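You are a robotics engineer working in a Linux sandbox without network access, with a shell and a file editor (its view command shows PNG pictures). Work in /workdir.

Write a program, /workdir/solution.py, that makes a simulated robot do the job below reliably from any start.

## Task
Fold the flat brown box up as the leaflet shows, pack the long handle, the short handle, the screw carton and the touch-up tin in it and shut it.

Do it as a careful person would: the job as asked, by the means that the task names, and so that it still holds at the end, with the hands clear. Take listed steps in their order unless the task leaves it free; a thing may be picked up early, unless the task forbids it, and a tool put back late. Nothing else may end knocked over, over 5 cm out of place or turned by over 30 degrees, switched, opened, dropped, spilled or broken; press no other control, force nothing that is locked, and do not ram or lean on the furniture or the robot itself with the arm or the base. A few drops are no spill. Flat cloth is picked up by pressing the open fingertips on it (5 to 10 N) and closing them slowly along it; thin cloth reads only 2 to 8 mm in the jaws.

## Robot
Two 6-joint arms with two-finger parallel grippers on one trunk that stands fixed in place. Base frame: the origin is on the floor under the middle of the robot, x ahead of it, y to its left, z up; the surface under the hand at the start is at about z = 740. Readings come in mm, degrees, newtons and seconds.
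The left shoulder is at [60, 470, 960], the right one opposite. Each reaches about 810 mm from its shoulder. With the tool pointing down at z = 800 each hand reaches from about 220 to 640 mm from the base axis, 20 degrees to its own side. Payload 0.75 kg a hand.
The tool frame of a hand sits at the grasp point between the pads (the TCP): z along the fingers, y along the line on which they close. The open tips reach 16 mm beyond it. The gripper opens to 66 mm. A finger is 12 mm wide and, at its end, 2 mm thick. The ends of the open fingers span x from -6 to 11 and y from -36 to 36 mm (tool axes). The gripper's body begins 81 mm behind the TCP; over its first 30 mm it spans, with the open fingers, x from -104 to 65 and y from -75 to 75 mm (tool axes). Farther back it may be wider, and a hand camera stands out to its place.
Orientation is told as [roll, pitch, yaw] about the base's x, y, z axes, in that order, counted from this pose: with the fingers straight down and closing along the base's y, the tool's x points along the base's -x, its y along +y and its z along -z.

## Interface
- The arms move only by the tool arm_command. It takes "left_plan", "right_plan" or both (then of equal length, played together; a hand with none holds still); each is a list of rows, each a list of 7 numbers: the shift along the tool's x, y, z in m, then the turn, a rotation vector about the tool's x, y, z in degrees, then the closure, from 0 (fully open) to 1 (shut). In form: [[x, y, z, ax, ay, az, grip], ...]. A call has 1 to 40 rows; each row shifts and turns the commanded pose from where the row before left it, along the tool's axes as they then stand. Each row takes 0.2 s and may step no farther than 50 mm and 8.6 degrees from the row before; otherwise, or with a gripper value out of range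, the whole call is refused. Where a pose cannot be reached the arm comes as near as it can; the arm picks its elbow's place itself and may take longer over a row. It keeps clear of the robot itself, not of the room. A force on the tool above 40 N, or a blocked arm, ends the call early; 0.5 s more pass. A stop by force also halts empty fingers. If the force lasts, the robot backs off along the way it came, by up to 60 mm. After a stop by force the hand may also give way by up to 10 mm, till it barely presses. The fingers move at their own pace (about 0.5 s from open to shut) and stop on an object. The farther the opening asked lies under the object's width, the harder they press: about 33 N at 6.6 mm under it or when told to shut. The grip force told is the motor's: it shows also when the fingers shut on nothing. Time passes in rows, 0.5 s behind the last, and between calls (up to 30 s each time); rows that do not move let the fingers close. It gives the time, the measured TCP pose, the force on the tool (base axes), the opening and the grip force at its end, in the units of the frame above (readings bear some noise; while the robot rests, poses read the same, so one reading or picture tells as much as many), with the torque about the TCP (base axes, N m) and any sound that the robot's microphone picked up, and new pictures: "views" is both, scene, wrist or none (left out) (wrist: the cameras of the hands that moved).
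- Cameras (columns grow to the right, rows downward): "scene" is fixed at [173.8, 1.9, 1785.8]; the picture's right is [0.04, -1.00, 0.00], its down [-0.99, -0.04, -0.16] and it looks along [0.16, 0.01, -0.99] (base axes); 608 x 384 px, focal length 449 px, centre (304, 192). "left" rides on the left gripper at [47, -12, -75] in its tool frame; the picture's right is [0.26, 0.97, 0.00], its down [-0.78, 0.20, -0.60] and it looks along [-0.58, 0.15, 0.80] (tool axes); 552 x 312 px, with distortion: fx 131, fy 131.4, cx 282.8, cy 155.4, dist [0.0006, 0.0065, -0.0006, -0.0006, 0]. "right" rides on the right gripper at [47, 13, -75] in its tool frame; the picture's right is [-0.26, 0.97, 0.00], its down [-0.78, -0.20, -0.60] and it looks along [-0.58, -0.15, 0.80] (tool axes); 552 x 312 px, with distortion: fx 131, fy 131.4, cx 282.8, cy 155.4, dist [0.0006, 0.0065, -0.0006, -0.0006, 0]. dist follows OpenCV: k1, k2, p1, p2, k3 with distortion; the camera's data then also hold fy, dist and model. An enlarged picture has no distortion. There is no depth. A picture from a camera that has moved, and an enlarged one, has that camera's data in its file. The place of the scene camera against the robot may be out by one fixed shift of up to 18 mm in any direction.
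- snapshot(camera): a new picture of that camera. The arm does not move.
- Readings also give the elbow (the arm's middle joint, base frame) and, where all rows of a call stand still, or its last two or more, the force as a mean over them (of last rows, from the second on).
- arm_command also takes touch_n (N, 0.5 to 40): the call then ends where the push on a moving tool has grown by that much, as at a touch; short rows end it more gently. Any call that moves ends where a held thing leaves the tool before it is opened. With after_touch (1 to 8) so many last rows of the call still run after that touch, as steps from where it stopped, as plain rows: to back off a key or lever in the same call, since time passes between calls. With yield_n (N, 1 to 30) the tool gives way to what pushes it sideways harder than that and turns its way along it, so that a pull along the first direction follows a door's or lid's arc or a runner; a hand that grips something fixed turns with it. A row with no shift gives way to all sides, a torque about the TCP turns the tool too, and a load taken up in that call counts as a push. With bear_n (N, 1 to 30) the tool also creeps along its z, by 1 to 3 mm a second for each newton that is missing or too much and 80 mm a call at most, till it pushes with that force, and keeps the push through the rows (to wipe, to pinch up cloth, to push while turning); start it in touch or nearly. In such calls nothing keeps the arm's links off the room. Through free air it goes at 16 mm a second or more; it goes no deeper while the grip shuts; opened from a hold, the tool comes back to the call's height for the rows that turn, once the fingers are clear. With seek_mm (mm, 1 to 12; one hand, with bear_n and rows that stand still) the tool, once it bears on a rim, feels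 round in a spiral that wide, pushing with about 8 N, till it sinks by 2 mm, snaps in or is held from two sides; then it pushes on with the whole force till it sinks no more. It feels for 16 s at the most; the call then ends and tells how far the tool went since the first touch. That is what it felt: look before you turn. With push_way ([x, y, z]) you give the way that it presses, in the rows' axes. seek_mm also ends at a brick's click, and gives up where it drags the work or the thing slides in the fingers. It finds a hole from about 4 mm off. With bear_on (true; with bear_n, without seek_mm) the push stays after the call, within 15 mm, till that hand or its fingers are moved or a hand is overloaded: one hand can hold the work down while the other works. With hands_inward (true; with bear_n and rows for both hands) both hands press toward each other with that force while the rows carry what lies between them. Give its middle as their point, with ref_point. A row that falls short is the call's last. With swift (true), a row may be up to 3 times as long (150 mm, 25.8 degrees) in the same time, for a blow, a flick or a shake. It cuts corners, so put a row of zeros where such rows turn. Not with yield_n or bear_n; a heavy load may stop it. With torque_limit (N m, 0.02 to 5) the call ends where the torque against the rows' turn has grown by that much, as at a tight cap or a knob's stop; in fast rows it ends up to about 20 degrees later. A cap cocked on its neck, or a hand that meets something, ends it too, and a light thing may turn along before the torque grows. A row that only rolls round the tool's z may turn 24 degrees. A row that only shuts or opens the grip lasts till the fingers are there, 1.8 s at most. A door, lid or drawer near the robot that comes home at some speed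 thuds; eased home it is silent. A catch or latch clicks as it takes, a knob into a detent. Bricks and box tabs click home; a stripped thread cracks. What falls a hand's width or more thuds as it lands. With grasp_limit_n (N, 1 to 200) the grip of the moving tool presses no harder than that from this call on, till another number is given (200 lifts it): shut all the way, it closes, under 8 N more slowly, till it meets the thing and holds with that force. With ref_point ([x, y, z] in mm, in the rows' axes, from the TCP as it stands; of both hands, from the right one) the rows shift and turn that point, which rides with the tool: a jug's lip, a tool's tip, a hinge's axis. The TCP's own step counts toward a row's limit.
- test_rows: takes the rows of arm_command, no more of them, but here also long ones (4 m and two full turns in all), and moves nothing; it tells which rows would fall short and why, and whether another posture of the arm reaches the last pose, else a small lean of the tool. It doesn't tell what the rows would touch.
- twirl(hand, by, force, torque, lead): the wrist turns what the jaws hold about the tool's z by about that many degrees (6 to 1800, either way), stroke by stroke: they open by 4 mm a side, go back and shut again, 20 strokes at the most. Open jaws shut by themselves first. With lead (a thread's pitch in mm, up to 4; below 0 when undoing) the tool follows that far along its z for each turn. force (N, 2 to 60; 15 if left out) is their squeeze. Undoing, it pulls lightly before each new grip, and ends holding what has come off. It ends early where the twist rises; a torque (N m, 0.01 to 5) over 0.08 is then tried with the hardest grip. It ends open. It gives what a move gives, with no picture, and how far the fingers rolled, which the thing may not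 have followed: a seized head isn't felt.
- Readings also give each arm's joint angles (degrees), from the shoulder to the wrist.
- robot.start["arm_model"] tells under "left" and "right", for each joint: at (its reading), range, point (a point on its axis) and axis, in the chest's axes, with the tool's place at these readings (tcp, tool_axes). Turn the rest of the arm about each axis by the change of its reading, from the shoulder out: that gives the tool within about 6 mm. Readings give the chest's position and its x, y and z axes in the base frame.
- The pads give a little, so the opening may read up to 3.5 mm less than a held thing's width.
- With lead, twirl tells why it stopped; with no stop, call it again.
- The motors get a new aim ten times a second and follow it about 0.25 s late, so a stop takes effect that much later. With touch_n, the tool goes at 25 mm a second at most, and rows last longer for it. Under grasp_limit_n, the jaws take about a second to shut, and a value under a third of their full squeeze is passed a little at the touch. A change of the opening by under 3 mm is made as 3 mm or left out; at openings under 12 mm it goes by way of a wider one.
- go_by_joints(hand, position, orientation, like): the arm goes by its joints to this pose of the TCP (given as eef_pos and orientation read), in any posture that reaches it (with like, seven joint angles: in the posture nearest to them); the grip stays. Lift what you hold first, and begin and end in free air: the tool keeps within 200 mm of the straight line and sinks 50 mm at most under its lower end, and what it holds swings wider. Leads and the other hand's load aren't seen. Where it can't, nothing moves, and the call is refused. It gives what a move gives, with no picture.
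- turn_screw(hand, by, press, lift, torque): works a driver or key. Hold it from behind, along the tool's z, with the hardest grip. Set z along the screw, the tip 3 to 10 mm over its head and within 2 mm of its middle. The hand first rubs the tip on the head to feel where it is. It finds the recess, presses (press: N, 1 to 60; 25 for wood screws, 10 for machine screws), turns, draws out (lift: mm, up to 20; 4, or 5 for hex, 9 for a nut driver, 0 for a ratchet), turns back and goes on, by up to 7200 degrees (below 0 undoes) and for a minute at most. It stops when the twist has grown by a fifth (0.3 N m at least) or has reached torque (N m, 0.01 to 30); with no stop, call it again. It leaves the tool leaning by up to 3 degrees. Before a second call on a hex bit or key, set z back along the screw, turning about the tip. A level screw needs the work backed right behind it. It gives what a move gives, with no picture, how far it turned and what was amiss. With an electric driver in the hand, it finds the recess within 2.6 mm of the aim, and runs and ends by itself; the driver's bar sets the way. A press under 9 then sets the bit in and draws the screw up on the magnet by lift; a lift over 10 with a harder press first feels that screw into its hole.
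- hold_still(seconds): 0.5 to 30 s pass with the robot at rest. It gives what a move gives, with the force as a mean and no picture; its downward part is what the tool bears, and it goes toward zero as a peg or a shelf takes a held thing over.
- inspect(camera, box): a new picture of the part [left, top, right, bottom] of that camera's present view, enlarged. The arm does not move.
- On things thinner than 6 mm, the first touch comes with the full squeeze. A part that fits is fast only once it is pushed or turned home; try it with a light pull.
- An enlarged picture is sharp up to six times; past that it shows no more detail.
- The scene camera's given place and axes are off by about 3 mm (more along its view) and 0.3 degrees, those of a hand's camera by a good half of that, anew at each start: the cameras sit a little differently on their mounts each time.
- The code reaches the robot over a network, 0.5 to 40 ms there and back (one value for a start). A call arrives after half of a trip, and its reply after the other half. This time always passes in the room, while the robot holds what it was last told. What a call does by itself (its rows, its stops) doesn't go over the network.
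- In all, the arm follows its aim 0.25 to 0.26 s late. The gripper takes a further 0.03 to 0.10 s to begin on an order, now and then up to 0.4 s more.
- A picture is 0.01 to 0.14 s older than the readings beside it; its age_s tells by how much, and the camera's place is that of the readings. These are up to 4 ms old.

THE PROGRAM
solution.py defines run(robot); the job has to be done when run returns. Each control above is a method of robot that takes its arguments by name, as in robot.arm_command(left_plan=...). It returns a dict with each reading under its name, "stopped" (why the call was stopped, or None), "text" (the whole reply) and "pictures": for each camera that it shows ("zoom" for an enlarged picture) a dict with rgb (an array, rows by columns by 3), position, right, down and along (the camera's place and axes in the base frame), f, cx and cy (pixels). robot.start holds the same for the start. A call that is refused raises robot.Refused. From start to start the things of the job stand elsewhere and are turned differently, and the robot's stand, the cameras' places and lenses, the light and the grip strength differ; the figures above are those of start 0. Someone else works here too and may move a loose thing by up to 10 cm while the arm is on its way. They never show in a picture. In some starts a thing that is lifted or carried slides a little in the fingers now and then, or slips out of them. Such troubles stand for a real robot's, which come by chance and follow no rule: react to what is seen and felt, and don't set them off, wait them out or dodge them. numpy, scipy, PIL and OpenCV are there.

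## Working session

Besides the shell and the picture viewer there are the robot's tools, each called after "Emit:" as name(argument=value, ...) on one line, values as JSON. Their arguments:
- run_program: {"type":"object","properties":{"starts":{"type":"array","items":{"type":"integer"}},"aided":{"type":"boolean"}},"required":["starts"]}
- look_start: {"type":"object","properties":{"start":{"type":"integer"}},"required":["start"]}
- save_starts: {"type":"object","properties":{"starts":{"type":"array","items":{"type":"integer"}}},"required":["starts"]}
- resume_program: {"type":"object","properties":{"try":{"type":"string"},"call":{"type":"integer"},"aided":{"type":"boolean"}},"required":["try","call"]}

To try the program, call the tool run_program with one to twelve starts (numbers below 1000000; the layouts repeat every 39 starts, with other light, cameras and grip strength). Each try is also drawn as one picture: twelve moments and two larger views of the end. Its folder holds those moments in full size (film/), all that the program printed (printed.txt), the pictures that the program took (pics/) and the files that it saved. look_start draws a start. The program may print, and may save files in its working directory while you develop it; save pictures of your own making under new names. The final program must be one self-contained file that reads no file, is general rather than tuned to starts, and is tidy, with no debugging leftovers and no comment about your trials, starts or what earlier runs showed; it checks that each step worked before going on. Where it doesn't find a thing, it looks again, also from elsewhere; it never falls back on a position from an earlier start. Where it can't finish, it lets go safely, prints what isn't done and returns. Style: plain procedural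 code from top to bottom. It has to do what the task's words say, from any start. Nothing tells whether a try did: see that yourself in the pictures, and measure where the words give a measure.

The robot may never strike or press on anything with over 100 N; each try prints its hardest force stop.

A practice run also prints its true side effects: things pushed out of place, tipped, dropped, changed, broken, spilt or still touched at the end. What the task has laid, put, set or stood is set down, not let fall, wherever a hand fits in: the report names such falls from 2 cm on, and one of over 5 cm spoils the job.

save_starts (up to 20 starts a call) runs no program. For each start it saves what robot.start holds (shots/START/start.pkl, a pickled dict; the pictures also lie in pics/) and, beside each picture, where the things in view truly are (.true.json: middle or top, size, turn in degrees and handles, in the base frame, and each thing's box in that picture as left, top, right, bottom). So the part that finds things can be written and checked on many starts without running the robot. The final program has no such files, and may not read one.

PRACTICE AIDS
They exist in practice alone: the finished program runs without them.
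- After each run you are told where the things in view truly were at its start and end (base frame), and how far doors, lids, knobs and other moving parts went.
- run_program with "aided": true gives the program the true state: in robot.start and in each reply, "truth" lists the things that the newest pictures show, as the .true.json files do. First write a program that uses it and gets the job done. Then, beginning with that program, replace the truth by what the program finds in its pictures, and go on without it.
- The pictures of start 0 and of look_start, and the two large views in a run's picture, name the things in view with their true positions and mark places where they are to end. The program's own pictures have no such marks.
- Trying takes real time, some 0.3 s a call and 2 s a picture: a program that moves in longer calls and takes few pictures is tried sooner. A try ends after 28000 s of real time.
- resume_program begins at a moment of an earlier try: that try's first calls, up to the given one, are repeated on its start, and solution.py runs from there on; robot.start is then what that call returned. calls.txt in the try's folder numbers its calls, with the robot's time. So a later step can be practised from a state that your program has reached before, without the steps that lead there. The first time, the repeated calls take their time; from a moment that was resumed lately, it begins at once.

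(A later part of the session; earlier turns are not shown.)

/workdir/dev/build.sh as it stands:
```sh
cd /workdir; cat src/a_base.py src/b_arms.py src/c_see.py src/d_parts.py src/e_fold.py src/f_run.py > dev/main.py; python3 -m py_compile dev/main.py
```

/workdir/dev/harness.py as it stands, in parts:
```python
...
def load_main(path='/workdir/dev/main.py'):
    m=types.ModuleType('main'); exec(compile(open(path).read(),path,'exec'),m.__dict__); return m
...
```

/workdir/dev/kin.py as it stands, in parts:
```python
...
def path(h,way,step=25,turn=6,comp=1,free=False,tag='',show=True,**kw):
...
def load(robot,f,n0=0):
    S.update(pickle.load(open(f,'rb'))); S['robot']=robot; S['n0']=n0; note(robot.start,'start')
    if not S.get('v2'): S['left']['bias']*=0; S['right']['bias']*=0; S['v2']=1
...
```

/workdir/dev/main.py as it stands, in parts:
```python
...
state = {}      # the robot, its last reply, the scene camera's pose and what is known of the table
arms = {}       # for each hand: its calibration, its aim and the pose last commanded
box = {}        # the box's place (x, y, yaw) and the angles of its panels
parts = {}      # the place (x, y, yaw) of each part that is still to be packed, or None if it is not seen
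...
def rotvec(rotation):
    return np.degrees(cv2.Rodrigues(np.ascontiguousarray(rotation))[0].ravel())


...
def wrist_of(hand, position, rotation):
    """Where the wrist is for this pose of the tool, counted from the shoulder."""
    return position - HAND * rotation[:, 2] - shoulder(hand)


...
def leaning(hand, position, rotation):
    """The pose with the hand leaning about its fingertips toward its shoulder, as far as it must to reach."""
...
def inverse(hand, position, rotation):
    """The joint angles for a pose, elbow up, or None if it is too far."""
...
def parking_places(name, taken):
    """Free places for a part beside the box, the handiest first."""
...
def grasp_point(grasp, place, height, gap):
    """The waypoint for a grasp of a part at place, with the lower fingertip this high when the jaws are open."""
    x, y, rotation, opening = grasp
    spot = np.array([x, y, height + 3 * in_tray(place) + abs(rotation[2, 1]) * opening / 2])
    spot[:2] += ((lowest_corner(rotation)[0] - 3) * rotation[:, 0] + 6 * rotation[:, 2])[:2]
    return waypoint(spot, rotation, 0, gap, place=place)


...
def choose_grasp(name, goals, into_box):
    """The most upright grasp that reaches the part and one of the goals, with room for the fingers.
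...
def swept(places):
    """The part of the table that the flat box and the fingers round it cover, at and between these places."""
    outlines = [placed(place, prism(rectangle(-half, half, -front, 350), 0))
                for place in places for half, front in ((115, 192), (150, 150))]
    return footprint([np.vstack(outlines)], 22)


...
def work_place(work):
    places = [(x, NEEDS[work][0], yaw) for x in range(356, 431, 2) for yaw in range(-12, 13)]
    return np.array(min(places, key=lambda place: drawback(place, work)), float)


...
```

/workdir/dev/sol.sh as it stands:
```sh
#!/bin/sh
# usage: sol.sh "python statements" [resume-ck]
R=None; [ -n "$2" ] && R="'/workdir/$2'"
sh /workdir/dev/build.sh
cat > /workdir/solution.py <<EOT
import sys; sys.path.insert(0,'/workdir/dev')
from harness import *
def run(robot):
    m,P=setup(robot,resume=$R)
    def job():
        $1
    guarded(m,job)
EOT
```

View /workdir/runs/099_start236/film.png

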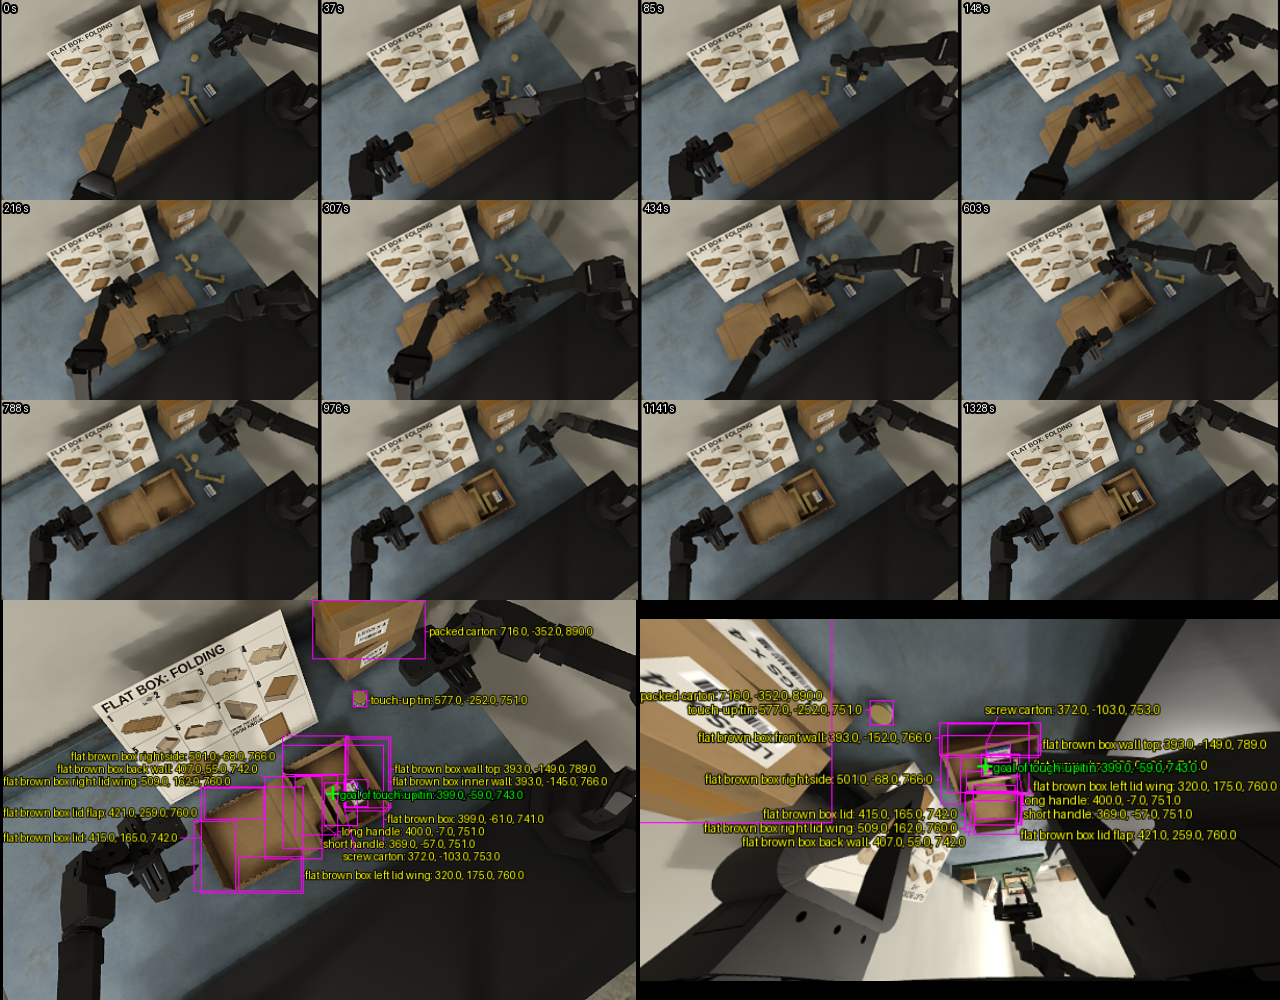

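```bash
cd /workdir && python3 - <<'E'
import json,glob,collections
seen={}
for f in sorted(glob.glob('shots/*/pics/*.true.json')+glob.glob('shots/*/*.true.json')):
    s=int(f.split('/')[1])
    d=json.load(open(f))
    things=d if isinstance(d,list) else d.get('things',d)
    for t in things:
        if isinstance(t,dict) and t.get('name','').startswith(('packed','leaflet')) or isinstance(t,dict) and not t.get('name','').startswith(('flat','long','short','screw','touch')):
            seen[(s%39,t['name'])]={k:v for k,v in t.items() if k not in('name','box')}
for k in sorted(seen):
    if 'leaflet' not in k[1]: print(k,seen[k])
print([ (k,v) for k,v in seen.items() if 'leaflet' in k[1]][:2])
E
cat dev/harness.py | head -120
```

```text
(2, 'packed carton') {'centre': [715.0, -360.0, 790.0], 'size': [220.0, 140.0, 100.0], 'yaw': -86.0, 'tilt': 0, 'foot_top_z': [740.0, 840.0]}
(6, 'packed carton') {'centre': [765.0, -402.0, 890.0], 'size': [220.0, 140.0, 100.0], 'yaw': -95.0, 'tilt': 0, 'foot_top_z': [840.0, 940.0]}
(7, 'packed carton') {'centre': [815.0, -252.0, 890.0], 'size': [220.0, 140.0, 100.0], 'yaw': -95.0, 'tilt': 0, 'foot_top_z': [840.0, 940.0]}
(10, 'packed carton') {'centre': [715.0, -360.0, 790.0], 'size': [220.0, 140.0, 100.0], 'yaw': -86.0, 'tilt': 0, 'foot_top_z': [740.0, 840.0]}
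(12, 'packed carton') {'centre': [765.0, -410.0, 790.0], 'size': [220.0, 140.0, 100.0], 'yaw': -86.0, 'tilt': 0, 'foot_top_z': [740.0, 840.0]}
(13, 'packed carton') {'centre': [715.0, -252.0, 890.0], 'size': [220.0, 140.0, 100.0], 'yaw': -95.0, 'tilt': 0, 'foot_top_z': [840.0, 940.0]}
(15, 'packed carton') {'centre': [715.0, -352.0, 890.0], 'size': [220.0, 140.0, 100.0], 'yaw': -95.0, 'tilt': 0, 'foot_top_z': [840.0, 940.0]}
(16, 'packed carton') {'centre': [715.0, -352.0, 890.0], 'size': [220.0, 140.0, 100.0], 'yaw': -95.0, 'tilt': 0, 'foot_top_z': [840.0, 940.0]}
(26, 'packed carton') {'centre': [715.0, -360.0, 790.0], 'size': [220.0, 140.0, 100.0], 'yaw': -86.0, 'tilt': 0, 'foot_top_z': [740.0, 840.0]}
[((29, 'leaflet'), {'centre': [669.0, 285.0, 873.0], 'size': [420.0, 193.0, 265.0], 'yaw': -89.0, 'tilt': 0, 'foot_top_z': [740.0, 1005.0]}), ((31, 'leaflet'), {'centre': [661.0, 240.0, 873.0], 'size': [420.0, 193.0, 265.0], 'yaw': -90.0, 'tilt': 0, 'foot_top_z': [740.0, 1005.0]})]
"dev wrapper round main.py: logs, truth comparison, checkpoints"
import sys,pickle,time,copy,traceback,importlib.util,types
import numpy as np
np.set_printoptions(suppress=True,linewidth=200,precision=1)
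def load_main(path='/workdir/dev/main.py'):
    m=types.ModuleType('main'); exec(compile(open(path).read(),path,'exec'),m.__dict__); return m
NM={'left side':'near side','right side':'far side','front wall':'front wall','wall top':'wall top','inner wall':'inner wall','back wall':'back wall','lid':'lid','lid flap':'flap','left front ear':'near front ear','right front ear':'far front ear','left back ear':'near back ear','right back ear':'far back ear','left lid wing':'near wing','right lid wing':'far wing'}
SH={'near side':'nS','far side':'fS','front wall':'F','wall top':'T','inner wall':'I','back wall':'B','lid':'L','flap':'P','near front ear':'nfe','far front ear':'ffe','near back ear':'nbe','far back ear':'fbe','near wing':'nW','far wing':'fW'}
PIV={'near side':(-101.5,0),'far side':(101.5,0),'front wall':(0,-91.5),'back wall':(0,91.5),'wall top':(0,-139.5),'inner wall':(0,-145.8),'lid':(0,139.5),'flap':(0,311.7),'near front ear':(-125.35,-88.5),'far front ear':(125.35,-88.5),'near back ear':(-125.35,88.5),'far back ear':(125.35,88.5),'near wing':(-97,225.6),'far wing':(97,225.6)}
def f(v,n=0): return '['+' '.join(f'{x:.{n}f}' for x in v)+']'
def truth_box(m,T):
    ang=dict.fromkeys(m.PANELS,0.); ang.update({NM[k[15:]]:t['now'] for k,t in T.items() if k[15:] in NM})
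    fr={None:(np.eye(3),np.zeros(3))}
    for n,(par,h,ax,_) in m.PANELS.items():
        R=m.rot(*np.multiply(ax,ang[n])); Rp,tp=fr[par]; fr[n]=Rp@R,Rp@(h-R@h)+tp
    A=[];B=[]
    for k,t in T.items():
        if k=='flat brown box': A.append([0,0]);B.append(t['centre'][:2])
        n=NM.get(k[15:])
        if n: R,p=fr[m.PANELS[n][0]]; A.append((R@[*PIV[n],1.5]+p)[:2]);B.append(t['pivot'][:2])
    if len(A)<3: return None,ang
    A=np.array(A,float);B=np.array(B);a=A-A.mean(0);b=B-B.mean(0)
    yaw=np.degrees(np.arctan2((a[:,0]*b[:,1]-a[:,1]*b[:,0]).sum(),(a*b).sum()))
    return np.r_[B.mean(0)-m.rot(z=yaw)[:2,:2]@A.mean(0),yaw],ang
class Proxy:
    def __init__(s,robot,m,start=None,n=0):
        s.r=robot;s.m=m;s.start=start or robot.start;s.Refused=robot.Refused;s.n=n;s.T={};s.fresh={};s.shown={};s.take(robot.start)
    def take(s,r):
        for t in r.get('truth') or []: s.T[t['name']]=t; s.fresh[t['name']]=t
    def __getattr__(s,name):
        def call(**kw):
            if name=='arm_command' and s.__dict__.get('film'): kw.setdefault('views',s.film)
            s.n+=1; r=getattr(s.r,name)(**kw); s.take(r); m=s.m
            if name=='inspect': s.pic=r['pictures']['zoom']
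            if 'left_eef_pos' in r:
                fn=[x.name for x in traceback.extract_stack() if x.filename.endswith('main.py')]
                fn=[x for x in fn if x not in('go','follow','take_front_wall','leave_front_wall','stand_aside')][-1:]; old=m.state.get('reply'); m.state['reply']=r; t=''
                for h in ('left','right'):
                    if 'joints' in m.arms.get(h,{}) :
                        p=m.true_pose(h,m.read_joints(h))[0]
                        t+=f" {h[0].upper() if h+'_plan' in kw else h[0]}{f(m.relative(m.box['place'],p))}e{f(m.lag_of(h))}F{f(r[h+'_ft_force'])}g{r[h+'_finger_gap']:.0f}"+(f"/{r[h+'_grasp_force']:.0f}" if r[h+'_grasp_force']>2 and r[h+'_finger_gap']>1 else '')
                m.state['reply']=old
                ch=' '.join(f"{SH[NM[k[15:]]]}={v['now']:.0f}" for k,v in s.T.items() if k[15:] in NM and abs(v['now']-s.shown.get(k,0))>1.5 and not s.shown.update({k:v['now']}))
                ex=[l[:150] for l in r['text'].split('\n') if l.startswith(('stopped','heard')) or 'out of reach' in l]
                print(('#! ' if any('heard' not in l for l in ex) else '')+str(s.n),*fn,t,ch,*ex)
            return r
        return call
def setup(robot,resume=None,use_truth=False,out=True):
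    m=load_main(); 
    if out: sys.stdout=open('out.txt','w',buffering=1)
    if resume:
        d=pickle.load(open(resume,'rb')); P=Proxy(robot,m,d['start'],d['n']); P.T={**d['T'],**P.T}
        for k in('state','arms','box','parts'): getattr(m,k).update(d[k])
        m.state.update(robot=P,reply=d['state']['reply']); m.state.setdefault('trunk',256); m.state.setdefault('edge',200); m.state.setdefault('balks',0); m.state.setdefault('work','near side')
        m.packed.update(d['packed'] if isinstance(d['packed'],dict) else {n:(*m.PARTS[n]['slot'],180*(n=='long handle')) for n in d['packed']})
        L=m.state.get('leaflet')
        if L is not None and L.ndim==2:
            ys=np.where(L.any(1))[0][40:-40]; k,c=np.polyfit(ys-540,L[ys].argmax(1)+100,1); m.state['leaflet']=np.array([c+k*(ys.mean()-540),ys.mean()-540,-np.degrees(np.arctan(k))])
    else: P=Proxy(robot,m)
    m.P=P; P.data=[]; P.shots=[]
    def save():
        pickle.dump(dict(start=P.start,n=P.n,T=P.T,state={k:v for k,v in m.state.items() if k!='robot'},arms=m.arms,box={k:v for k,v in m.box.items() if k!='views'},parts=m.parts,packed=m.packed),open(f'ck{P.n}.pkl','wb'))
    m.save=save
    map_of=m.map_of
    def map2(pic,R,eye): P.shots.append((pic,R,eye)); return map_of(pic,R,eye)
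    m.map_of=map2
    def record(kind,before,**kw):
        P.data.append(dict(kind=kind,n=P.n,shots=P.shots,T=dict(P.T),before=before,after=copy.deepcopy({k:v for k,v in m.box.items() if k!='views'}),parts=copy.deepcopy(m.parts),**kw)); P.shots=[]
    def wrap(name,after,ck=False):
        fn=getattr(m,name)
        def w(*a,**k):
            P.fresh={}; P.shots=[]; before=copy.deepcopy({k:v for k,v in m.box.items() if k!='views'}); t=time.process_time(); r=None
            try: r=fn(*a,**k); return r
            finally:
                record(name,before,args=a); print(f'# {P.n} {name} {time.process_time()-t:.0f}s',after(a,r))
                if ck: save()
        w.__name__=name; setattr(m,name,w)
    def box_line(a,r):
        tp,ta=truth_box(m,P.fresh); b=m.box; s=f(b['place'],1)
        if tp is not None:
            d=b['place']-tp; s+=' err'+f(d,1)
            if use_truth and 'bias' in m.state: b['place']=tp+m.state['bias']
            else: m.state['bias']=d
        _,ta=truth_box(m,P.T)
        s+=' '+' '.join(f"{SH[k]}{ta[k]:.0f}/{b['angles'][k]:.0f}" for k in SH if k in a or abs(ta[k]-b['angles'][k])>6 or abs(ta[k]-P.shown.get('#'+k,0))>3)
        P.shown.update({'#'+k:v for k,v in ta.items()})
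        if use_truth and P.T: b['angles']=ta
        return s+f" sure {getattr(m,'sure',0):.2f}"
    fit_box=m.fit_box
    def fb(*a,**k):
        r=fit_box(*a,**k); m.sure=r[2]; return r
    m.fit_box=fb
    def part_err(n):
        p=m.parts.get(n); t=P.T.get(n)
        if p is None: return n[:5]+' None'
        if t is None: return n[:5]+f(p)
        per=360 if 'handle' in n else 180
        return n[:5]+f(p[:2])+'err'+f([*(p[:2]-t['centre'][:2]),0 if 'tin' in n else (p[2]-t['yaw']+per/2)%per-per/2])+f"z{t['centre'][2]:.0f}" 
    def cal_line(a,r):
        m.state.pop('bias',None)
        return f"{r} {box_line((),r)} "+' '.join(f(m.arms[h]['offsets'],1) for h in m.arms)+' scene'+f(m.state['scene'][1]-P.start['pictures']['scene']['position'])
    wrap('look_at_box',box_line,True); wrap('find_blank',box_line); wrap('calibrate',cal_line,True)
    def gl(a,r):
        tp,_=truth_box(m,P.fresh); return f(r-m.box['place'],1)+(' err'+f(r-tp,1) if tp is not None else '')+f' sure {m.sure:.2f}'
    wrap('glance_at_box',gl)
    wrap('survey',lambda a,r:' '.join(part_err(n) for n in m.parts if m.packed.get(n) is None)+f" edge{m.state.get('edge')}",True); wrap('look_at_part',lambda a,r:part_err(a[0]))
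    m.print=lambda *a:print('#!',*a)
    m.finish=lambda:pickle.dump(P.data,open('data.pkl','wb'))
    return m,P
def guarded(m,fn):
    try: fn()
    except Exception: print('#! '+traceback.format_exc().replace('\n','\n#! ')[-900:])
    finally: m.finish()
def drops(m,P,vs=None):
    "practice only: let go of each part once on its way over the tray"
    rng=np.random.default_rng(int(abs(P.start['left_eef_pos'][0])*10)); lower=m.lower_into_box; pack=m.pack_part; todo=dict(vs or {})
    if vs is None: todo={n:rng.uniform(-100,-42) for n in m.PARTS}
    def pack2(name,*a): m.cur=name; return pack(name,*a)
    def lower2(grasp,goal):
        if m.cur not in todo: return lower(grasp,goal)
```

View /workdir/runs/099_start239/film.png

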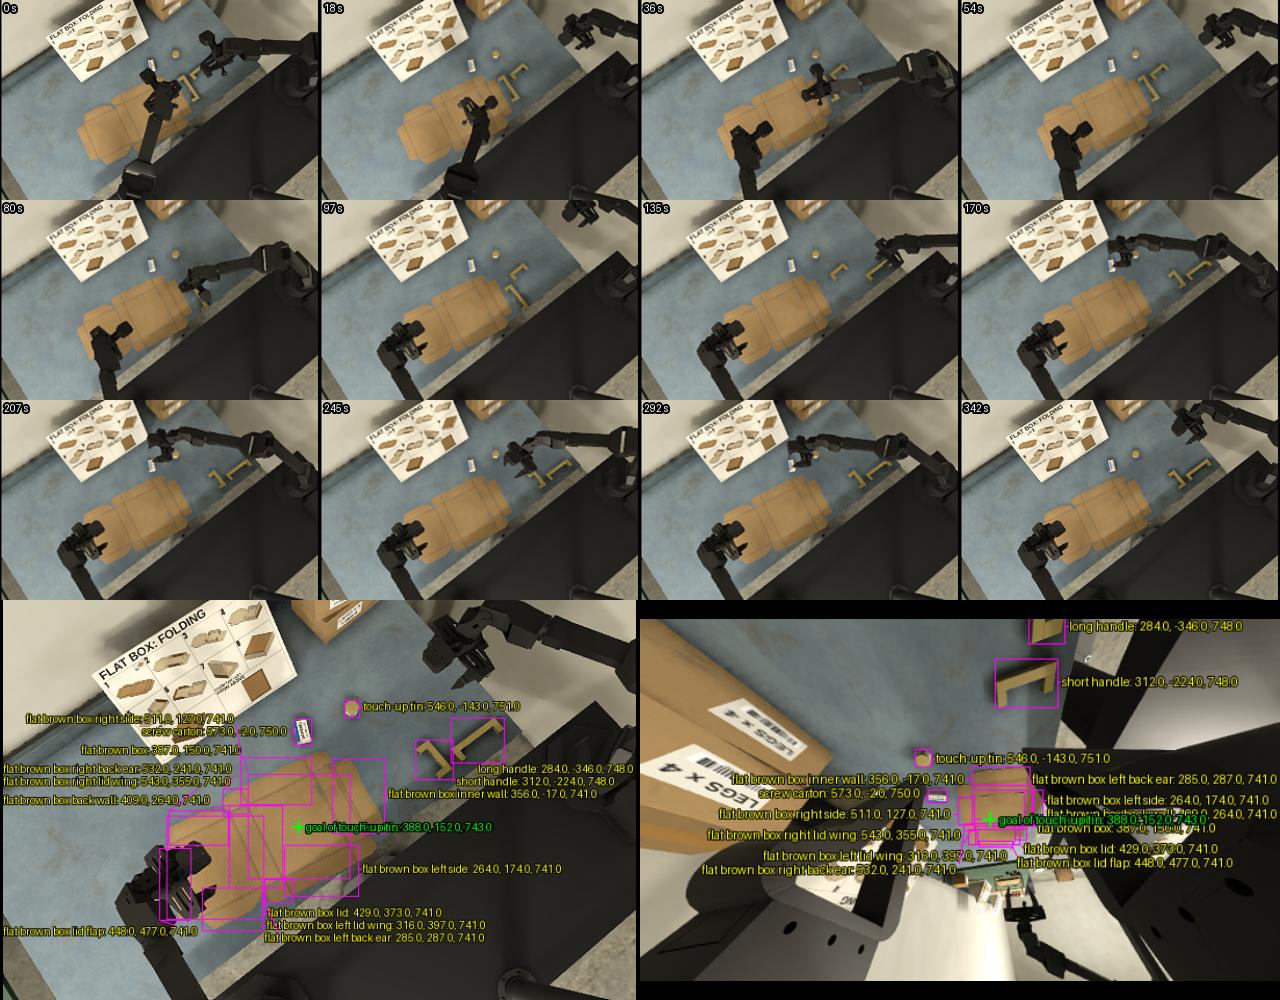

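```bash
cd /workdir && cp -r src src_ctx14 && sh dev/sol.sh "m.run(P)"; cat solution.py; sed -n 75,110p runs/099_start239/calls.txt
```

```text
import sys; sys.path.insert(0,'/workdir/dev')
from harness import *
def run(robot):
    m,P=setup(robot,resume=None)
    def job():
        m.run(P)
    guarded(m,job)
75 163.2 s test_rows
76 163.2 s test_rows
77 169.7 s arm_command
78 169.7 s inspect
79 172.9 s arm_command
80 173.8 s arm_command
81 175.2 s arm_command
82 176.5 s arm_command
83 178.0 s arm_command
84 182.5 s arm_command
85 182.5 s inspect
86 182.8 s inspect
87 183.0 s inspect
88 187.0 s arm_command
89 187.0 s inspect
90 187.4 s inspect
91 189.8 s arm_command
92 189.8 s inspect
93 196.4 s test_rows
94 196.4 s test_rows
95 200.9 s arm_command
96 200.9 s inspect
97 203.7 s arm_command
98 204.6 s arm_command
99 205.9 s arm_command
100 207.2 s arm_command
101 208.7 s arm_command
102 213.3 s arm_command
103 213.3 s inspect
104 213.6 s inspect
105 213.8 s inspect
106 217.9 s arm_command
107 217.9 s inspect
108 218.2 s inspect
109 220.6 s arm_command
110 220.6 s inspect
```

Emit:
run_program(starts=[236,239], aided=true)

```text
start 236: the program ran to its end; ended at 1020 s after 429 calls; force stops 0; side effects: none; picture: runs/100_start236/film.png
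truly, at the start (base frame, mm): flat brown box middle [300.0, 78.0, 741.0], turned -3.0 degrees; long handle middle [261.0, -157.0, 748.0], turned -3.0 degrees; flat brown box inside top [300.0, 79.0, 743.0], turned -3.0 degrees; short handle middle [400.0, -165.0, 748.0], turned 141.0 degrees; screw carton middle [312.0, -252.0, 750.0], turned 0.0 degrees; touch-up tin middle [495.0, -288.0, 751.0], turned -70.0 degrees; flat brown box right side middle [425.0, 71.0, 741.0], turned to 0.0 degrees (shut 90.0, open 0.0); flat brown box front wall middle [294.0, -38.0, 741.0], turned to -0.0 degrees (shut 90.0, open 0.0); flat brown box back wall middle [306.0, 193.0, 741.0], turned to -0.0 degrees (shut 90.0, open 0.0); flat brown box right front ear middle [419.0, -46.0, 741.0], turned to 0.0 degrees (shut 90.0, open 0.0); flat brown box right back ear middle [431.0, 186.0, 741.0], turned to 0.0 degrees (shut 90.0, open 0.0); flat brown box wall top middle [292.0, -65.0, 741.0], turned to -0.0 degrees (shut 90.0, open 0.0); flat brown box left side middle [174.0, 84.0, 741.0], turned to 0.0 degrees (shut 90.0, open 0.0); flat brown box inner wall middle [291.0, -92.0, 741.0], turned to -0.0 degrees (shut 90.0, open 0.0); flat brown box left front ear middle [168.0, -33.0, 742.0], turned to -0.0 degrees (shut 90.0, open 0.0); flat brown box left back ear middle [181.0, 200.0, 741.0], turned to 0.0 degrees (shut 90.0, open 0.0)
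truly, at the end (base frame, mm): flat brown box middle [398.0, -61.0, 741.0], turned -3.0 degrees; long handle middle [399.0, -7.0, 751.0], turned 176.0 degrees; flat brown box inside top [398.0, -59.0, 743.0], turned -3.0 degrees; flat brown box wall top middle [393.0, -149.0, 790.0], turned to 86.4 degrees (shut 90.0, open 0.0); flat brown box front wall middle [393.0, -153.0, 766.0], turned to 89.4 degrees (shut 90.0, open 0.0); flat brown box lid flap middle [394.0, -141.0, 769.0], turned to 87.7 degrees (shut 90.0, open 0.0); flat brown box inner wall middle [394.0, -146.0, 766.0], turned to 92.7 degrees (shut 90.0, open 0.0); flat brown box lid middle [398.0, -54.0, 789.0], turned to 92.1 degrees (shut 90.0, open 0.0); flat brown box right lid wing middle [492.0, -62.0, 771.0], turned to 98.1 degrees (shut 90.0, open 0.0); flat brown box right side middle [499.0, -66.0, 766.0], turned to 89.6 degrees (shut 90.0, open 0.0); flat brown box left lid wing middle [302.0, -53.0, 771.0], turned to 92.5 degrees (shut 90.0, open 0.0); flat brown box left side middle [297.0, -56.0, 766.0], turned to 91.1 degrees (shut 90.0, open 0.0); flat brown box back wall middle [402.0, 31.0, 766.0], turned to 88.0 degrees (shut 90.0, open 0.0); flat brown box left back ear middle [328.0, 28.0, 765.0], turned to 96.1 degrees (shut 90.0, open 0.0); flat brown box right back ear middle [476.0, 21.0, 766.0], turned to 94.7 degrees (shut 90.0, open 0.0); packed carton middle [715.0, -352.0, 890.0], turned -95.0 degrees
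truly, parts that move: flat brown box right side turns from 90 (shut) to 0 (open) degrees: 0 at the start, 0 to 148.7 on the way, 89.6 at the end; flat brown box front wall turns from 90 (shut) to 0 (open) degrees: -0 at the start, -0 to 90.6 on the way, 89.4 at the end; flat brown box back wall turns from 90 (shut) to 0 (open) degrees: -0 at the start, -6.7 to 90.7 on the way, 88 at the end; flat brown box right front ear turns from 90 (shut) to 0 (open) degrees: 0 at the start, -34.7 to 146 on the way, 89.6 at the end; flat brown box right back ear turns from 90 (shut) to 0 (open) degrees: 0 at the start, -34.7 to 172 on the way, 94.7 at the end; flat brown box wall top turns from 90 (shut) to 0 (open) degrees: -0 at the start, -0 to 96.1 on the way, 86.4 at the end; flat brown box left side turns from 90 (shut) to 0 (open) degrees: 0 at the start, 0 to 147.9 on the way, 91.1 at the end; flat brown box inner wall turns from 90 (shut) to 0 (open) degrees: -0 at the start, -0 to 109.9 on the way, 92.7 at the end

start 239: the program ran to its end; ended at 341 s after 180 calls; force stops 0; side effects: none; picture: runs/100_start239/film.png
truly, at the start (base frame, mm): flat brown box middle [387.0, 150.0, 741.0], turned -11.0 degrees; long handle middle [363.0, -80.0, 748.0], turned 174.0 degrees; flat brown box inside top [388.0, 152.0, 743.0], turned -11.0 degrees; short handle middle [400.0, -178.0, 748.0], turned -88.0 degrees; screw carton middle [573.0, -2.0, 750.0], turned -25.0 degrees; touch-up tin middle [546.0, -143.0, 751.0], turned 180.0 degrees; flat brown box front wall middle [366.0, 37.0, 741.0], turned to -0.0 degrees (shut 90.0, open 0.0); flat brown box left side middle [264.0, 174.0, 741.0], turned to 0.0 degrees (shut 90.0, open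 0.0); flat brown box wall top middle [361.0, 10.0, 741.0], turned to -0.0 degrees (shut 90.0, open 0.0); flat brown box left front ear middle [242.0, 58.0, 741.0], turned to -0.0 degrees (shut 90.0, open 0.0); flat brown box inner wall middle [356.0, -17.0, 741.0], turned to 0.0 degrees (shut 90.0, open 0.0); flat brown box back wall middle [409.0, 264.0, 741.0], turned to -0.0 degrees (shut 90.0, open 0.0); flat brown box right side middle [511.0, 127.0, 741.0], turned to 0.0 degrees (shut 90.0, open 0.0); flat brown box right front ear middle [489.0, 12.0, 741.0], turned to -0.0 degrees (shut 90.0, open 0.0); flat brown box left back ear middle [285.0, 287.0, 741.0], turned to 0.0 degrees (shut 90.0, open 0.0); flat brown box right back ear middle [532.0, 241.0, 741.0], turned to 0.0 degrees (shut 90.0, open 0.0)
truly, at the end (base frame, mm): flat brown box middle [387.0, 150.0, 741.0], turned -11.0 degrees; long handle middle [281.0, -345.0, 748.0], turned -91.0 degrees; flat brown box inside top [388.0, 152.0, 743.0], turned -11.0 degrees; short handle middle [309.0, -226.0, 748.0], turned 180.0 degrees; screw carton middle [573.0, -2.0, 750.0], turned -25.0 degrees; touch-up tin middle [546.0, -143.0, 751.0], turned 180.0 degrees; flat brown box lid middle [429.0, 373.0, 741.0], turned to 0.0 degrees (shut 90.0, open 0.0); flat brown box left lid wing middle [316.0, 397.0, 741.0], turned to 0.0 degrees (shut 90.0, open 0.0); flat brown box lid flap middle [448.0, 477.0, 741.0], turned to 0.0 degrees (shut 90.0, open 0.0); flat brown box back wall middle [409.0, 264.0, 741.0], turned to -0.0 degrees (shut 90.0, open 0.0); flat brown box left back ear middle [285.0, 287.0, 741.0], turned to 0.0 degrees (shut 90.0, open 0.0); flat brown box right lid wing middle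 [543.0, 355.0, 741.0], turned to 0.0 degrees (shut 90.0, open 0.0); flat brown box right back ear middle [532.0, 241.0, 741.0], turned to 0.0 degrees (shut 90.0, open 0.0); flat brown box left side middle [264.0, 174.0, 741.0], turned to 0.0 degrees (shut 90.0, open 0.0); flat brown box right side middle [511.0, 127.0, 741.0], turned to 0.0 degrees (shut 90.0, open 0.0); flat brown box inner wall middle [356.0, -17.0, 741.0], turned to 0.0 degrees (shut 90.0, open 0.0)
truly, parts that move: flat brown box front wall turns from 90 (shut) to 0 (open) degrees: -0 at the start, -0 to -0 on the way, -0 at the end; flat brown box left side turns from 90 (shut) to 0 (open) degrees: 0 at the start, 0 to 0 on the way, 0 at the end; flat brown box wall top turns from 90 (shut) to 0 (open) degrees: -0 at the start, -0 to -0 on the way, -0 at the end; flat brown box left front ear turns from 90 (shut) to 0 (open) degrees: -0 at the start, -0 to -0 on the way, -0 at the end; flat brown box inner wall turns from 90 (shut) to 0 (open) degrees: 0 at the start, 0 to 0 on the way, 0 at the end; flat brown box back wall turns from 90 (shut) to 0 (open) degrees: -0 at the start, -0 to -0 on the way, -0 at the end; flat brown box right side turns from 90 (shut) to 0 (open) degrees: 0 at the start, 0 to 0 on the way, 0 at the end; flat brown box right front ear turns from 90 (shut) to 0 (open) degrees: -0 at the start, -0 to -0 on the way, -0 at the end
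```

```bash
cd /workdir && sed -n 1,200p runs/100_start239/out.txt | cut -c1-200 | awk 'NR>38 && NR<92'; ls runs/100_start239/*.pkl; grep '^#' runs/100_start236/out.txt | grep -v look_at_box | cut -c1-200
```

```text
49 pick_up  l[-98 212 247]e[-2 -0 2]F[0 0 0]g66 R[85 -324 16]e[-1 -4 -3]F[1 0 1]g16/21 
50 pick_up  l[-98 212 247]e[-2 -0 2]F[0 -1 -0]g66 R[86 -323 56]e[-1 -3 -5]F[-1 0 -8]g16/20 
51 set_down  l[-98 212 247]e[-2 -0 2]F[-0 0 -0]g66 R[15 -377 57]e[-1 -2 -4]F[6 6 -7]g16/21 
52 set_down  l[-98 212 247]e[-2 -0 2]F[1 -0 -0]g66 R[-9 -396 56]e[-2 -2 -5]F[6 5 -7]g16/21 
53 set_down  l[-98 212 247]e[-2 -0 2]F[0 -0 0]g66 R[-10 -397 16]e[-3 -3 -3]F[1 -0 3]g16/21 
54 release  l[-98 212 247]e[-2 -0 2]F[-0 -1 -1]g66 R[-9 -393 104]e[-1 1 -3]F[-0 -1 -6]g25 
57 pick_up  l[-98 212 247]e[-2 -0 2]F[0 -1 1]g66 R[208 -124 93]e[0 -4 -4]F[-10 -8 2]g66 
# 58 look_at_part 2s screw[580 8]err[6 10 0]z750
#! Moving the screw carton: the right hand cannot go that way
59 let_go  l[-98 212 247]e[-2 0 2]F[-0 -0 -0]g66 R[209 -124 94]e[1 -4 -4]F[-8 -6 1]g66 
60 let_go  l[-98 212 247]e[-2 0 2]F[0 0 0]g66 R[209 -124 93]e[1 -4 -4]F[-8 -6 2]g66 
61 let_go  l[-98 212 247]e[-2 0 2]F[1 -1 -0]g66 R[209 -125 125]e[2 -5 -2]F[-1 -1 -5]g66 
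62 let_go  l[-98 212 247]e[-2 0 2]F[-0 1 -0]g66 R[209 -125 154]e[1 -4 -3]F[-1 -0 -5]g66 
63 let_go  l[-98 212 247]e[-2 0 2]F[1 -1 -0]g66 R[208 -123 198]e[0 -2 1]F[10 7 -1]g66 
64 stand_back  L[-41 228 236]e[-0 1 -2]F[-2 -1 2]g66 R[39 -225 234]e[-1 -1 -4]F[8 7 -1]g66 
# 67 look_at_box 1s [390.5 155.0 -10.1] err[3.1 4.4 0.4]  sure 0.97
68 survey  l[-41 228 235]e[-0 1 -3]F[-2 -0 1]g66 R[111 -568 264]e[-0 -0 -3]F[-4 0 -5]g66 
71 survey  l[-42 228 235]e[-0 1 -3]F[-3 -1 1]g66 R[102 -409 264]e[-2 1 -3]F[-7 -4 -2]g66 
# 72 survey 8s long [289 -338]err[8 7 1]z748 short[315 -220]err[6 6 0]z748 screw[575 3]err[2 5 1]z750 touch[552 -133]err[6 10 0]z751 edge235
75 pick_up  l[-41 228 234]e[-0 1 -3]F[-1 -0 1]g66 R[207 -124 94]e[-0 -3 -4]F[-13 -10 2]g66 
# 76 look_at_part 2s screw[579 8]err[6 10 0]z750
#! Moving the screw carton: the right hand cannot go that way
77 let_go  l[-41 228 234]e[-0 1 -4]F[-1 -0 1]g66 R[207 -123 93]e[-1 -2 -4]F[-4 -5 2]g66 
78 let_go  l[-41 228 234]e[-0 1 -4]F[-1 -1 1]g66 R[207 -123 93]e[-1 -2 -4]F[-4 -3 1]g66 
79 let_go  l[-41 228 234]e[-0 1 -4]F[-1 -0 1]g66 R[206 -122 126]e[-1 -1 -2]F[5 4 -4]g66 
80 let_go  l[-41 228 234]e[-0 1 -4]F[-1 -0 1]g66 R[209 -124 156]e[1 -3 -1]F[4 4 -3]g66 
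81 let_go  l[-42 228 234]e[-0 1 -4]F[-2 -0 1]g66 R[208 -124 194]e[1 -2 -3]F[-0 0 -5]g66 
82 stand_back  L[-42 228 234]e[-1 1 -4]F[-2 -1 0]g66 R[39 -225 234]e[-1 -1 -3]F[6 8 -1]g66 
# 85 look_at_box 1s [390.7 154.8 -10.1] err[3.4 4.1 0.5]  sure 0.98
86 survey  l[-41 229 234]e[-0 1 -4]F[-1 -1 -1]g66 R[109 -569 267]e[-1 -1 1]F[-4 1 -3]g66 
89 survey  l[-41 229 234]e[-0 1 -4]F[-1 -0 0]g66 R[101 -409 265]e[-2 1 -3]F[-6 -3 -2]g66 
# 90 survey 8s long [289 -337]err[8 8 1]z748 short[315 -220]err[6 6 0]z748 screw[575 3]err[2 5 1]z750 touch[552 -133]err[6 10 0]z751 edge235
93 pick_up  l[-40 229 234]e[0 1 -4]F[-1 -1 0]g66 R[205 -126 94]e[-2 -4 -3]F[-12 -10 2]g66 
# 94 look_at_part 2s screw[579 8]err[6 10 0]z750
#! Moving the screw carton: the right hand cannot go that way
95 let_go  l[-40 229 234]e[0 1 -4]F[-2 -1 1]g66 R[205 -125 95]e[-2 -4 -3]F[-10 -8 2]g66 
96 let_go  l[-40 229 234]e[0 1 -3]F[-1 -0 -0]g66 R[205 -125 94]e[-2 -3 -3]F[-9 -7 2]g66 
97 let_go  l[-40 229 234]e[0 1 -3]F[-1 0 0]g66 R[207 -123 128]e[-0 -2 1]F[5 2 -4]g66 
98 let_go  l[-40 229 234]e[0 1 -3]F[0 -0 0]g66 R[208 -123 157]e[1 -2 -1]F[6 5 -4]g66 
99 let_go  l[-40 229 234]e[0 1 -3]F[-1 -0 1]g66 R[206 -125 195]e[-0 -3 -3]F[0 0 -5]g66 
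100 stand_back  L[-40 228 234]e[0 1 -4]F[-1 1 0]g66 R[39 -226 235]e[-1 -1 -3]F[8 7 -0]g66 
# 103 look_at_box 1s [390.5 155.0 -10.1] err[3.1 4.4 0.5]  sure 0.98
104 survey  l[-40 228 234]e[0 0 -3]F[-0 0 1]g66 R[108 -569 264]e[-2 -1 -3]F[-4 -0 -4]g66 
107 survey  l[-40 228 234]e[1 0 -3]F[-1 -0 -1]g66 R[101 -410 264]e[-2 0 -3]F[-7 -4 -2]g66 
# 108 survey 6s long [289 -338]err[8 7 1]z748 short[315 -220]err[6 6 0]z748 screw[575 3]err[2 5 1]z750 touch[552 -133]err[6 10 0]z751 edge235
111 pick_up  l[-39 228 235]e[1 0 -3]F[-0 0 1]g66 R[205 -124 94]e[-2 -3 -3]F[-12 -10 2]g66 
# 112 look_at_part 2s screw[580 8]err[6 10 1]z750
#! Moving the screw carton: the right hand cannot go that way
113 let_go  l[-39 228 235]e[1 0 -3]F[-1 -0 -0]g66 R[205 -124 94]e[-2 -2 -3]F[-8 -6 2]g66 
114 let_go  l[-39 227 234]e[1 0 -3]F[-1 1 0]g66 R[205 -124 94]e[-2 -2 -3]F[-7 -6 2]g66 
115 let_go  l[-39 227 234]e[1 0 -3]F[-1 -0 0]g66 R[206 -121 128]e[-1 0 0]F[13 8 -3]g66 
116 let_go  l[-39 227 234]e[1 0 -3]F[-0 1 2]g66 R[208 -123 157]e[0 -1 -0]F[8 6 -4]g66 
117 let_go  l[-39 227 234]e[1 0 -3]F[-1 -1 -0]g66 R[206 -123 196]e[-1 -1 -1]F[-0 0 -5]g66 
runs/100_start239/ck103.pkl
runs/100_start239/ck108.pkl
runs/100_start239/ck121.pkl
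runs/100_start239/ck126.pkl
runs/100_start239/ck139.pkl
runs/100_start239/ck144.pkl
runs/100_start239/ck157.pkl
runs/100_start239/ck162.pkl
runs/100_start239/ck175.pkl
runs/100_start239/ck180.pkl
runs/100_start239/ck27.pkl
runs/100_start239/ck32.pkl
runs/100_start239/ck67.pkl
runs/100_start239/ck72.pkl
runs/100_start239/ck85.pkl
runs/100_start239/ck90.pkl
runs/100_start239/data.pkl
# 4 find_blank 2s [283.0 76.2 -3.4] err[-16.9 -1.6 -0.3]  sure 0.99
# 27 calibrate 8s True [297.9 79.2 -2.5] err[-1.9 1.4 0.6]  sure 0.99 [-1.0 -0.9 1.1 3.1 -0.2 1.4] [1.0 -0.2 0.5 -0.7 -2.2 1.0] scene[15 3 -9]
# 32 survey 8s long [261 -153]err[0 4 2]z748 short[401 -160]err[1 6 -0]z748 screw[314 -248]err[2 4 0]z750 touch[498 -282]err[3 6 0]z751 edge181
# 36 look_at_part 1s long [262 -156]err[2 1 0]z748
# 46 look_at_part 2s short[401 -162]err[1 3 1]z748
# 66 find_blank 2s [382.5 33.5 -0.7] err[-2.4 1.9 0.4]  sure 1.00
# 87 calibrate 6s True [383.3 33.0 -0.8] err[-1.5 1.5 0.3]  sure 1.00 [-1.1 -0.8 1.0 3.1 -0.2 1.2] [1.0 -0.2 0.3 -0.8 -1.8 1.1] scene[18 3 -9]
#! 192 roll_front  L[99 36 36]e[-2 -1 2]F[-2 2 2]g2/33 R[58 -76 44]e[-1 2 2]F[-1 -1 1]g33 T=84 nS=89 stopped in row 6 (right hand): the held thing left the tool; the commanded pose is now the measured
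#! 194 roll_front  L[99 36 35]e[-1 -1 2]F[-2 0 2]g2/33 R[59 -79 39]e[-0 1 1]F[-2 -0 2]g24/4 T=94 I=56 stopped in row 6 (right hand): the held thing left the tool; the commanded pose is now the measure
# 316 survey 8s long [422 -269]err[2 4 1]z748 short[434 -352]err[3 6 1]z748 screw[312 -249]err[0 3 0]z750 touch[497 -282]err[2 6 0]z751 edge181
# 320 look_at_part 2s long [423 -270]err[3 4 0]z748
# 327 glance_at_box 1s [0.0 0.2 0.0] err[0.1 1.1 0.4] sure 0.99
# 330 glance_at_box 1s [0.0 0.5 0.0] err[0.1 1.4 0.4] sure 0.99
# 339 look_at_part 3s short[434 -354]err[3 4 0]z748
# 346 glance_at_box 1s [0.0 0.0 -0.1] err[-0.0 1.6 0.4] sure 0.98
# 349 glance_at_box 1s [0.2 0.2 0.0] err[0.2 1.9 0.4] sure 0.98
# 358 look_at_part 3s screw[313 -251]err[1 1 0]z750
# 366 glance_at_box 1s [0.0 0.0 0.0] err[-0.1 1.4 0.3] sure 0.98
# 369 glance_at_box 1s [0.0 0.0 0.0] err[-0.1 1.4 0.3] sure 0.98
# 378 look_at_part 0s touch[499 -283]err[4 5 0]z751
# 385 glance_at_box 1s [0.0 0.0 0.0] err[-0.4 0.5 0.3] sure 0.98
# 388 glance_at_box 1s [0.0 0.0 0.0] err[-0.4 0.5 0.3] sure 0.98
# 400 survey 2s  edge182
#! The box is folded, packed and shut.
```

```bash
cd /workdir && cat > dev/t239.py <<'E'
import sys,pickle; sys.path.insert(0,'dev')
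from harness import *
m=load_main(); d=pickle.load(open('runs/100_start239/ck72.pkl','rb'))
for k in('state','arms','box','parts'): getattr(m,k).update(d[k])
m.robot_allows=lambda *a:True
print(m.arms['right']['offsets'], m.parts, m.state['leaflet'])
places=[m.work_place(w)+[0,80*(w=='tray'),0] for w in m.NEEDS]
taken=m.swept([m.box['place'],places[0]])|m.swept(places)
name='screw carton'
g,w,goal=m.choose_grasp(name,m.parking_places(name,taken),False)
print(g[0],g[1],g[3],w,goal); print(g[2]*100)
for pl in (m.parts[name],np.array([580,8,m.parts[name][2]])):
  for h,gap in ((80,66),(35,g[3]),(22,g[3]),(10,g[3]),(3,g[3]),(2,g[3])):
    p=m.grasp_point(g,pl,h,gap); q=m.leaning('right',*p[:2])
    print(h,np.linalg.norm(m.wrist_of('right',*p[:2])).round(),m.inverse('right',*p[:2]),'|',np.linalg.norm(m.wrist_of('right',*q)).round(),m.inverse('right',*q), np.linalg.norm(m.rotvec(p[1].T@q[1])).round())
E
python3 dev/t239.py; grep -n "calibrate\|survey\|look_at_part" runs/100_start239/out.txt | grep '#' | head -8
```

```text
[ 0.2 -0.4  0.4  2.  -3.5  3.3] {'long handle': array([ 288.9, -338.4,  -90. ]), 'short handle': array([ 315.2, -219.9, -180. ]), 'screw carton': array([575.,   3., -24.]), 'touch-up tin': array([ 552.5, -132.8,    0. ])} [715.  128.   -1.1]
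0 0 66 56 (424, -220, 0)
[[  -0.  -100.     0. ]
 [ -76.6    0.    64.3]
 [ -64.3    0.   -76.6]]
80 581.0 [ 37.4  59.4  44.2  26.8  43.2 -42.9] | 581.0 [ 37.4  59.4  44.2  26.8  43.2 -42.9] 0.0
35 580.0 [ 37.4  63.7  44.6  29.3  39.1 -46.2] | 580.0 [ 37.4  63.7  44.6  29.3  39.1 -46.2] 0.0
22 581.0 [ 37.4  65.1  44.3  30.   38.1 -47.1] | 581.0 [ 37.4  65.1  44.3  30.   38.1 -47.1] 0.0
10 581.0 [ 37.4  66.5  43.9  30.6  37.3 -47.9] | 581.0 [ 37.4  66.5  43.9  30.6  37.3 -47.9] 0.0
3 582.0 [ 37.4  67.4  43.5  30.9  36.8 -48.3] | 582.0 [ 37.4  67.4  43.5  30.9  36.8 -48.3] 0.0
2 582.0 [ 37.4  67.5  43.5  31.   36.8 -48.4] | 582.0 [ 37.4  67.5  43.5  31.   36.8 -48.4] 0.0
80 588.0 [ 37.4  62.   39.2  25.6  45.4 -41.2] | 585.0 [ 37.3  61.2  41.3  27.2  43.6 -42.8] 1.0
35 587.0 [ 37.4  66.1  39.7  27.8  41.3 -44.2] | 585.0 [ 37.3  65.4  41.6  29.6  39.6 -46.1] 1.0
22 588.0 [ 37.4  67.6  39.3  28.4  40.3 -45. ] | 585.0 [ 37.3  66.9  41.2  30.3  38.6 -47. ] 1.0
10 588.0 [ 37.4  69.   38.8  28.9  39.5 -45.7] | 586.0 [ 37.3  68.3  40.6  30.9  37.9 -47.7] 1.0
3 589.0 [ 37.4  69.9  38.4  29.2  39.1 -46. ] | 587.0 [ 37.3  69.2  40.2  31.2  37.5 -48.1] 1.0
2 589.0 [ 37.4  70.   38.3  29.2  39.  -46.1] | 587.0 [ 37.3  69.3  40.2  31.2  37.4 -48.2] 1.0
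23:# 27 calibrate 9s True [390.0 154.3 -10.1] err[2.6 3.7 0.4]  sure 1.00 [0.1 0.2 -0.1 -1.3 -0.3 1.7] [0.2 -0.4 0.4 2.0 -3.5 3.3] scene[9 11 -13]
26:# 32 survey 8s long [368 -73]err[5 7 0]z748 short[407 -170]err[7 8 3]z748 screw[575 3]err[2 5 1]z750 touch[552 -133]err[6 10 0]z751 edge235
28:# 36 look_at_part 2s long [368 -75]err[5 5 1]z748
37:# 47 look_at_part 3s short[406 -174]err[6 4 1]z748
46:# 58 look_at_part 2s screw[580 8]err[6 10 0]z750
57:# 72 survey 8s long [289 -338]err[8 7 1]z748 short[315 -220]err[6 6 0]z748 screw[575 3]err[2 5 1]z750 touch[552 -133]err[6 10 0]z751 edge235
59:# 76 look_at_part 2s screw[579 8]err[6 10 0]z750
70:# 90 survey 8s long [289 -337]err[8 8 1]z748 short[315 -220]err[6 6 0]z748 screw[575 3]err[2 5 1]z750 touch[552 -133]err[6 10 0]z751 edge235
```

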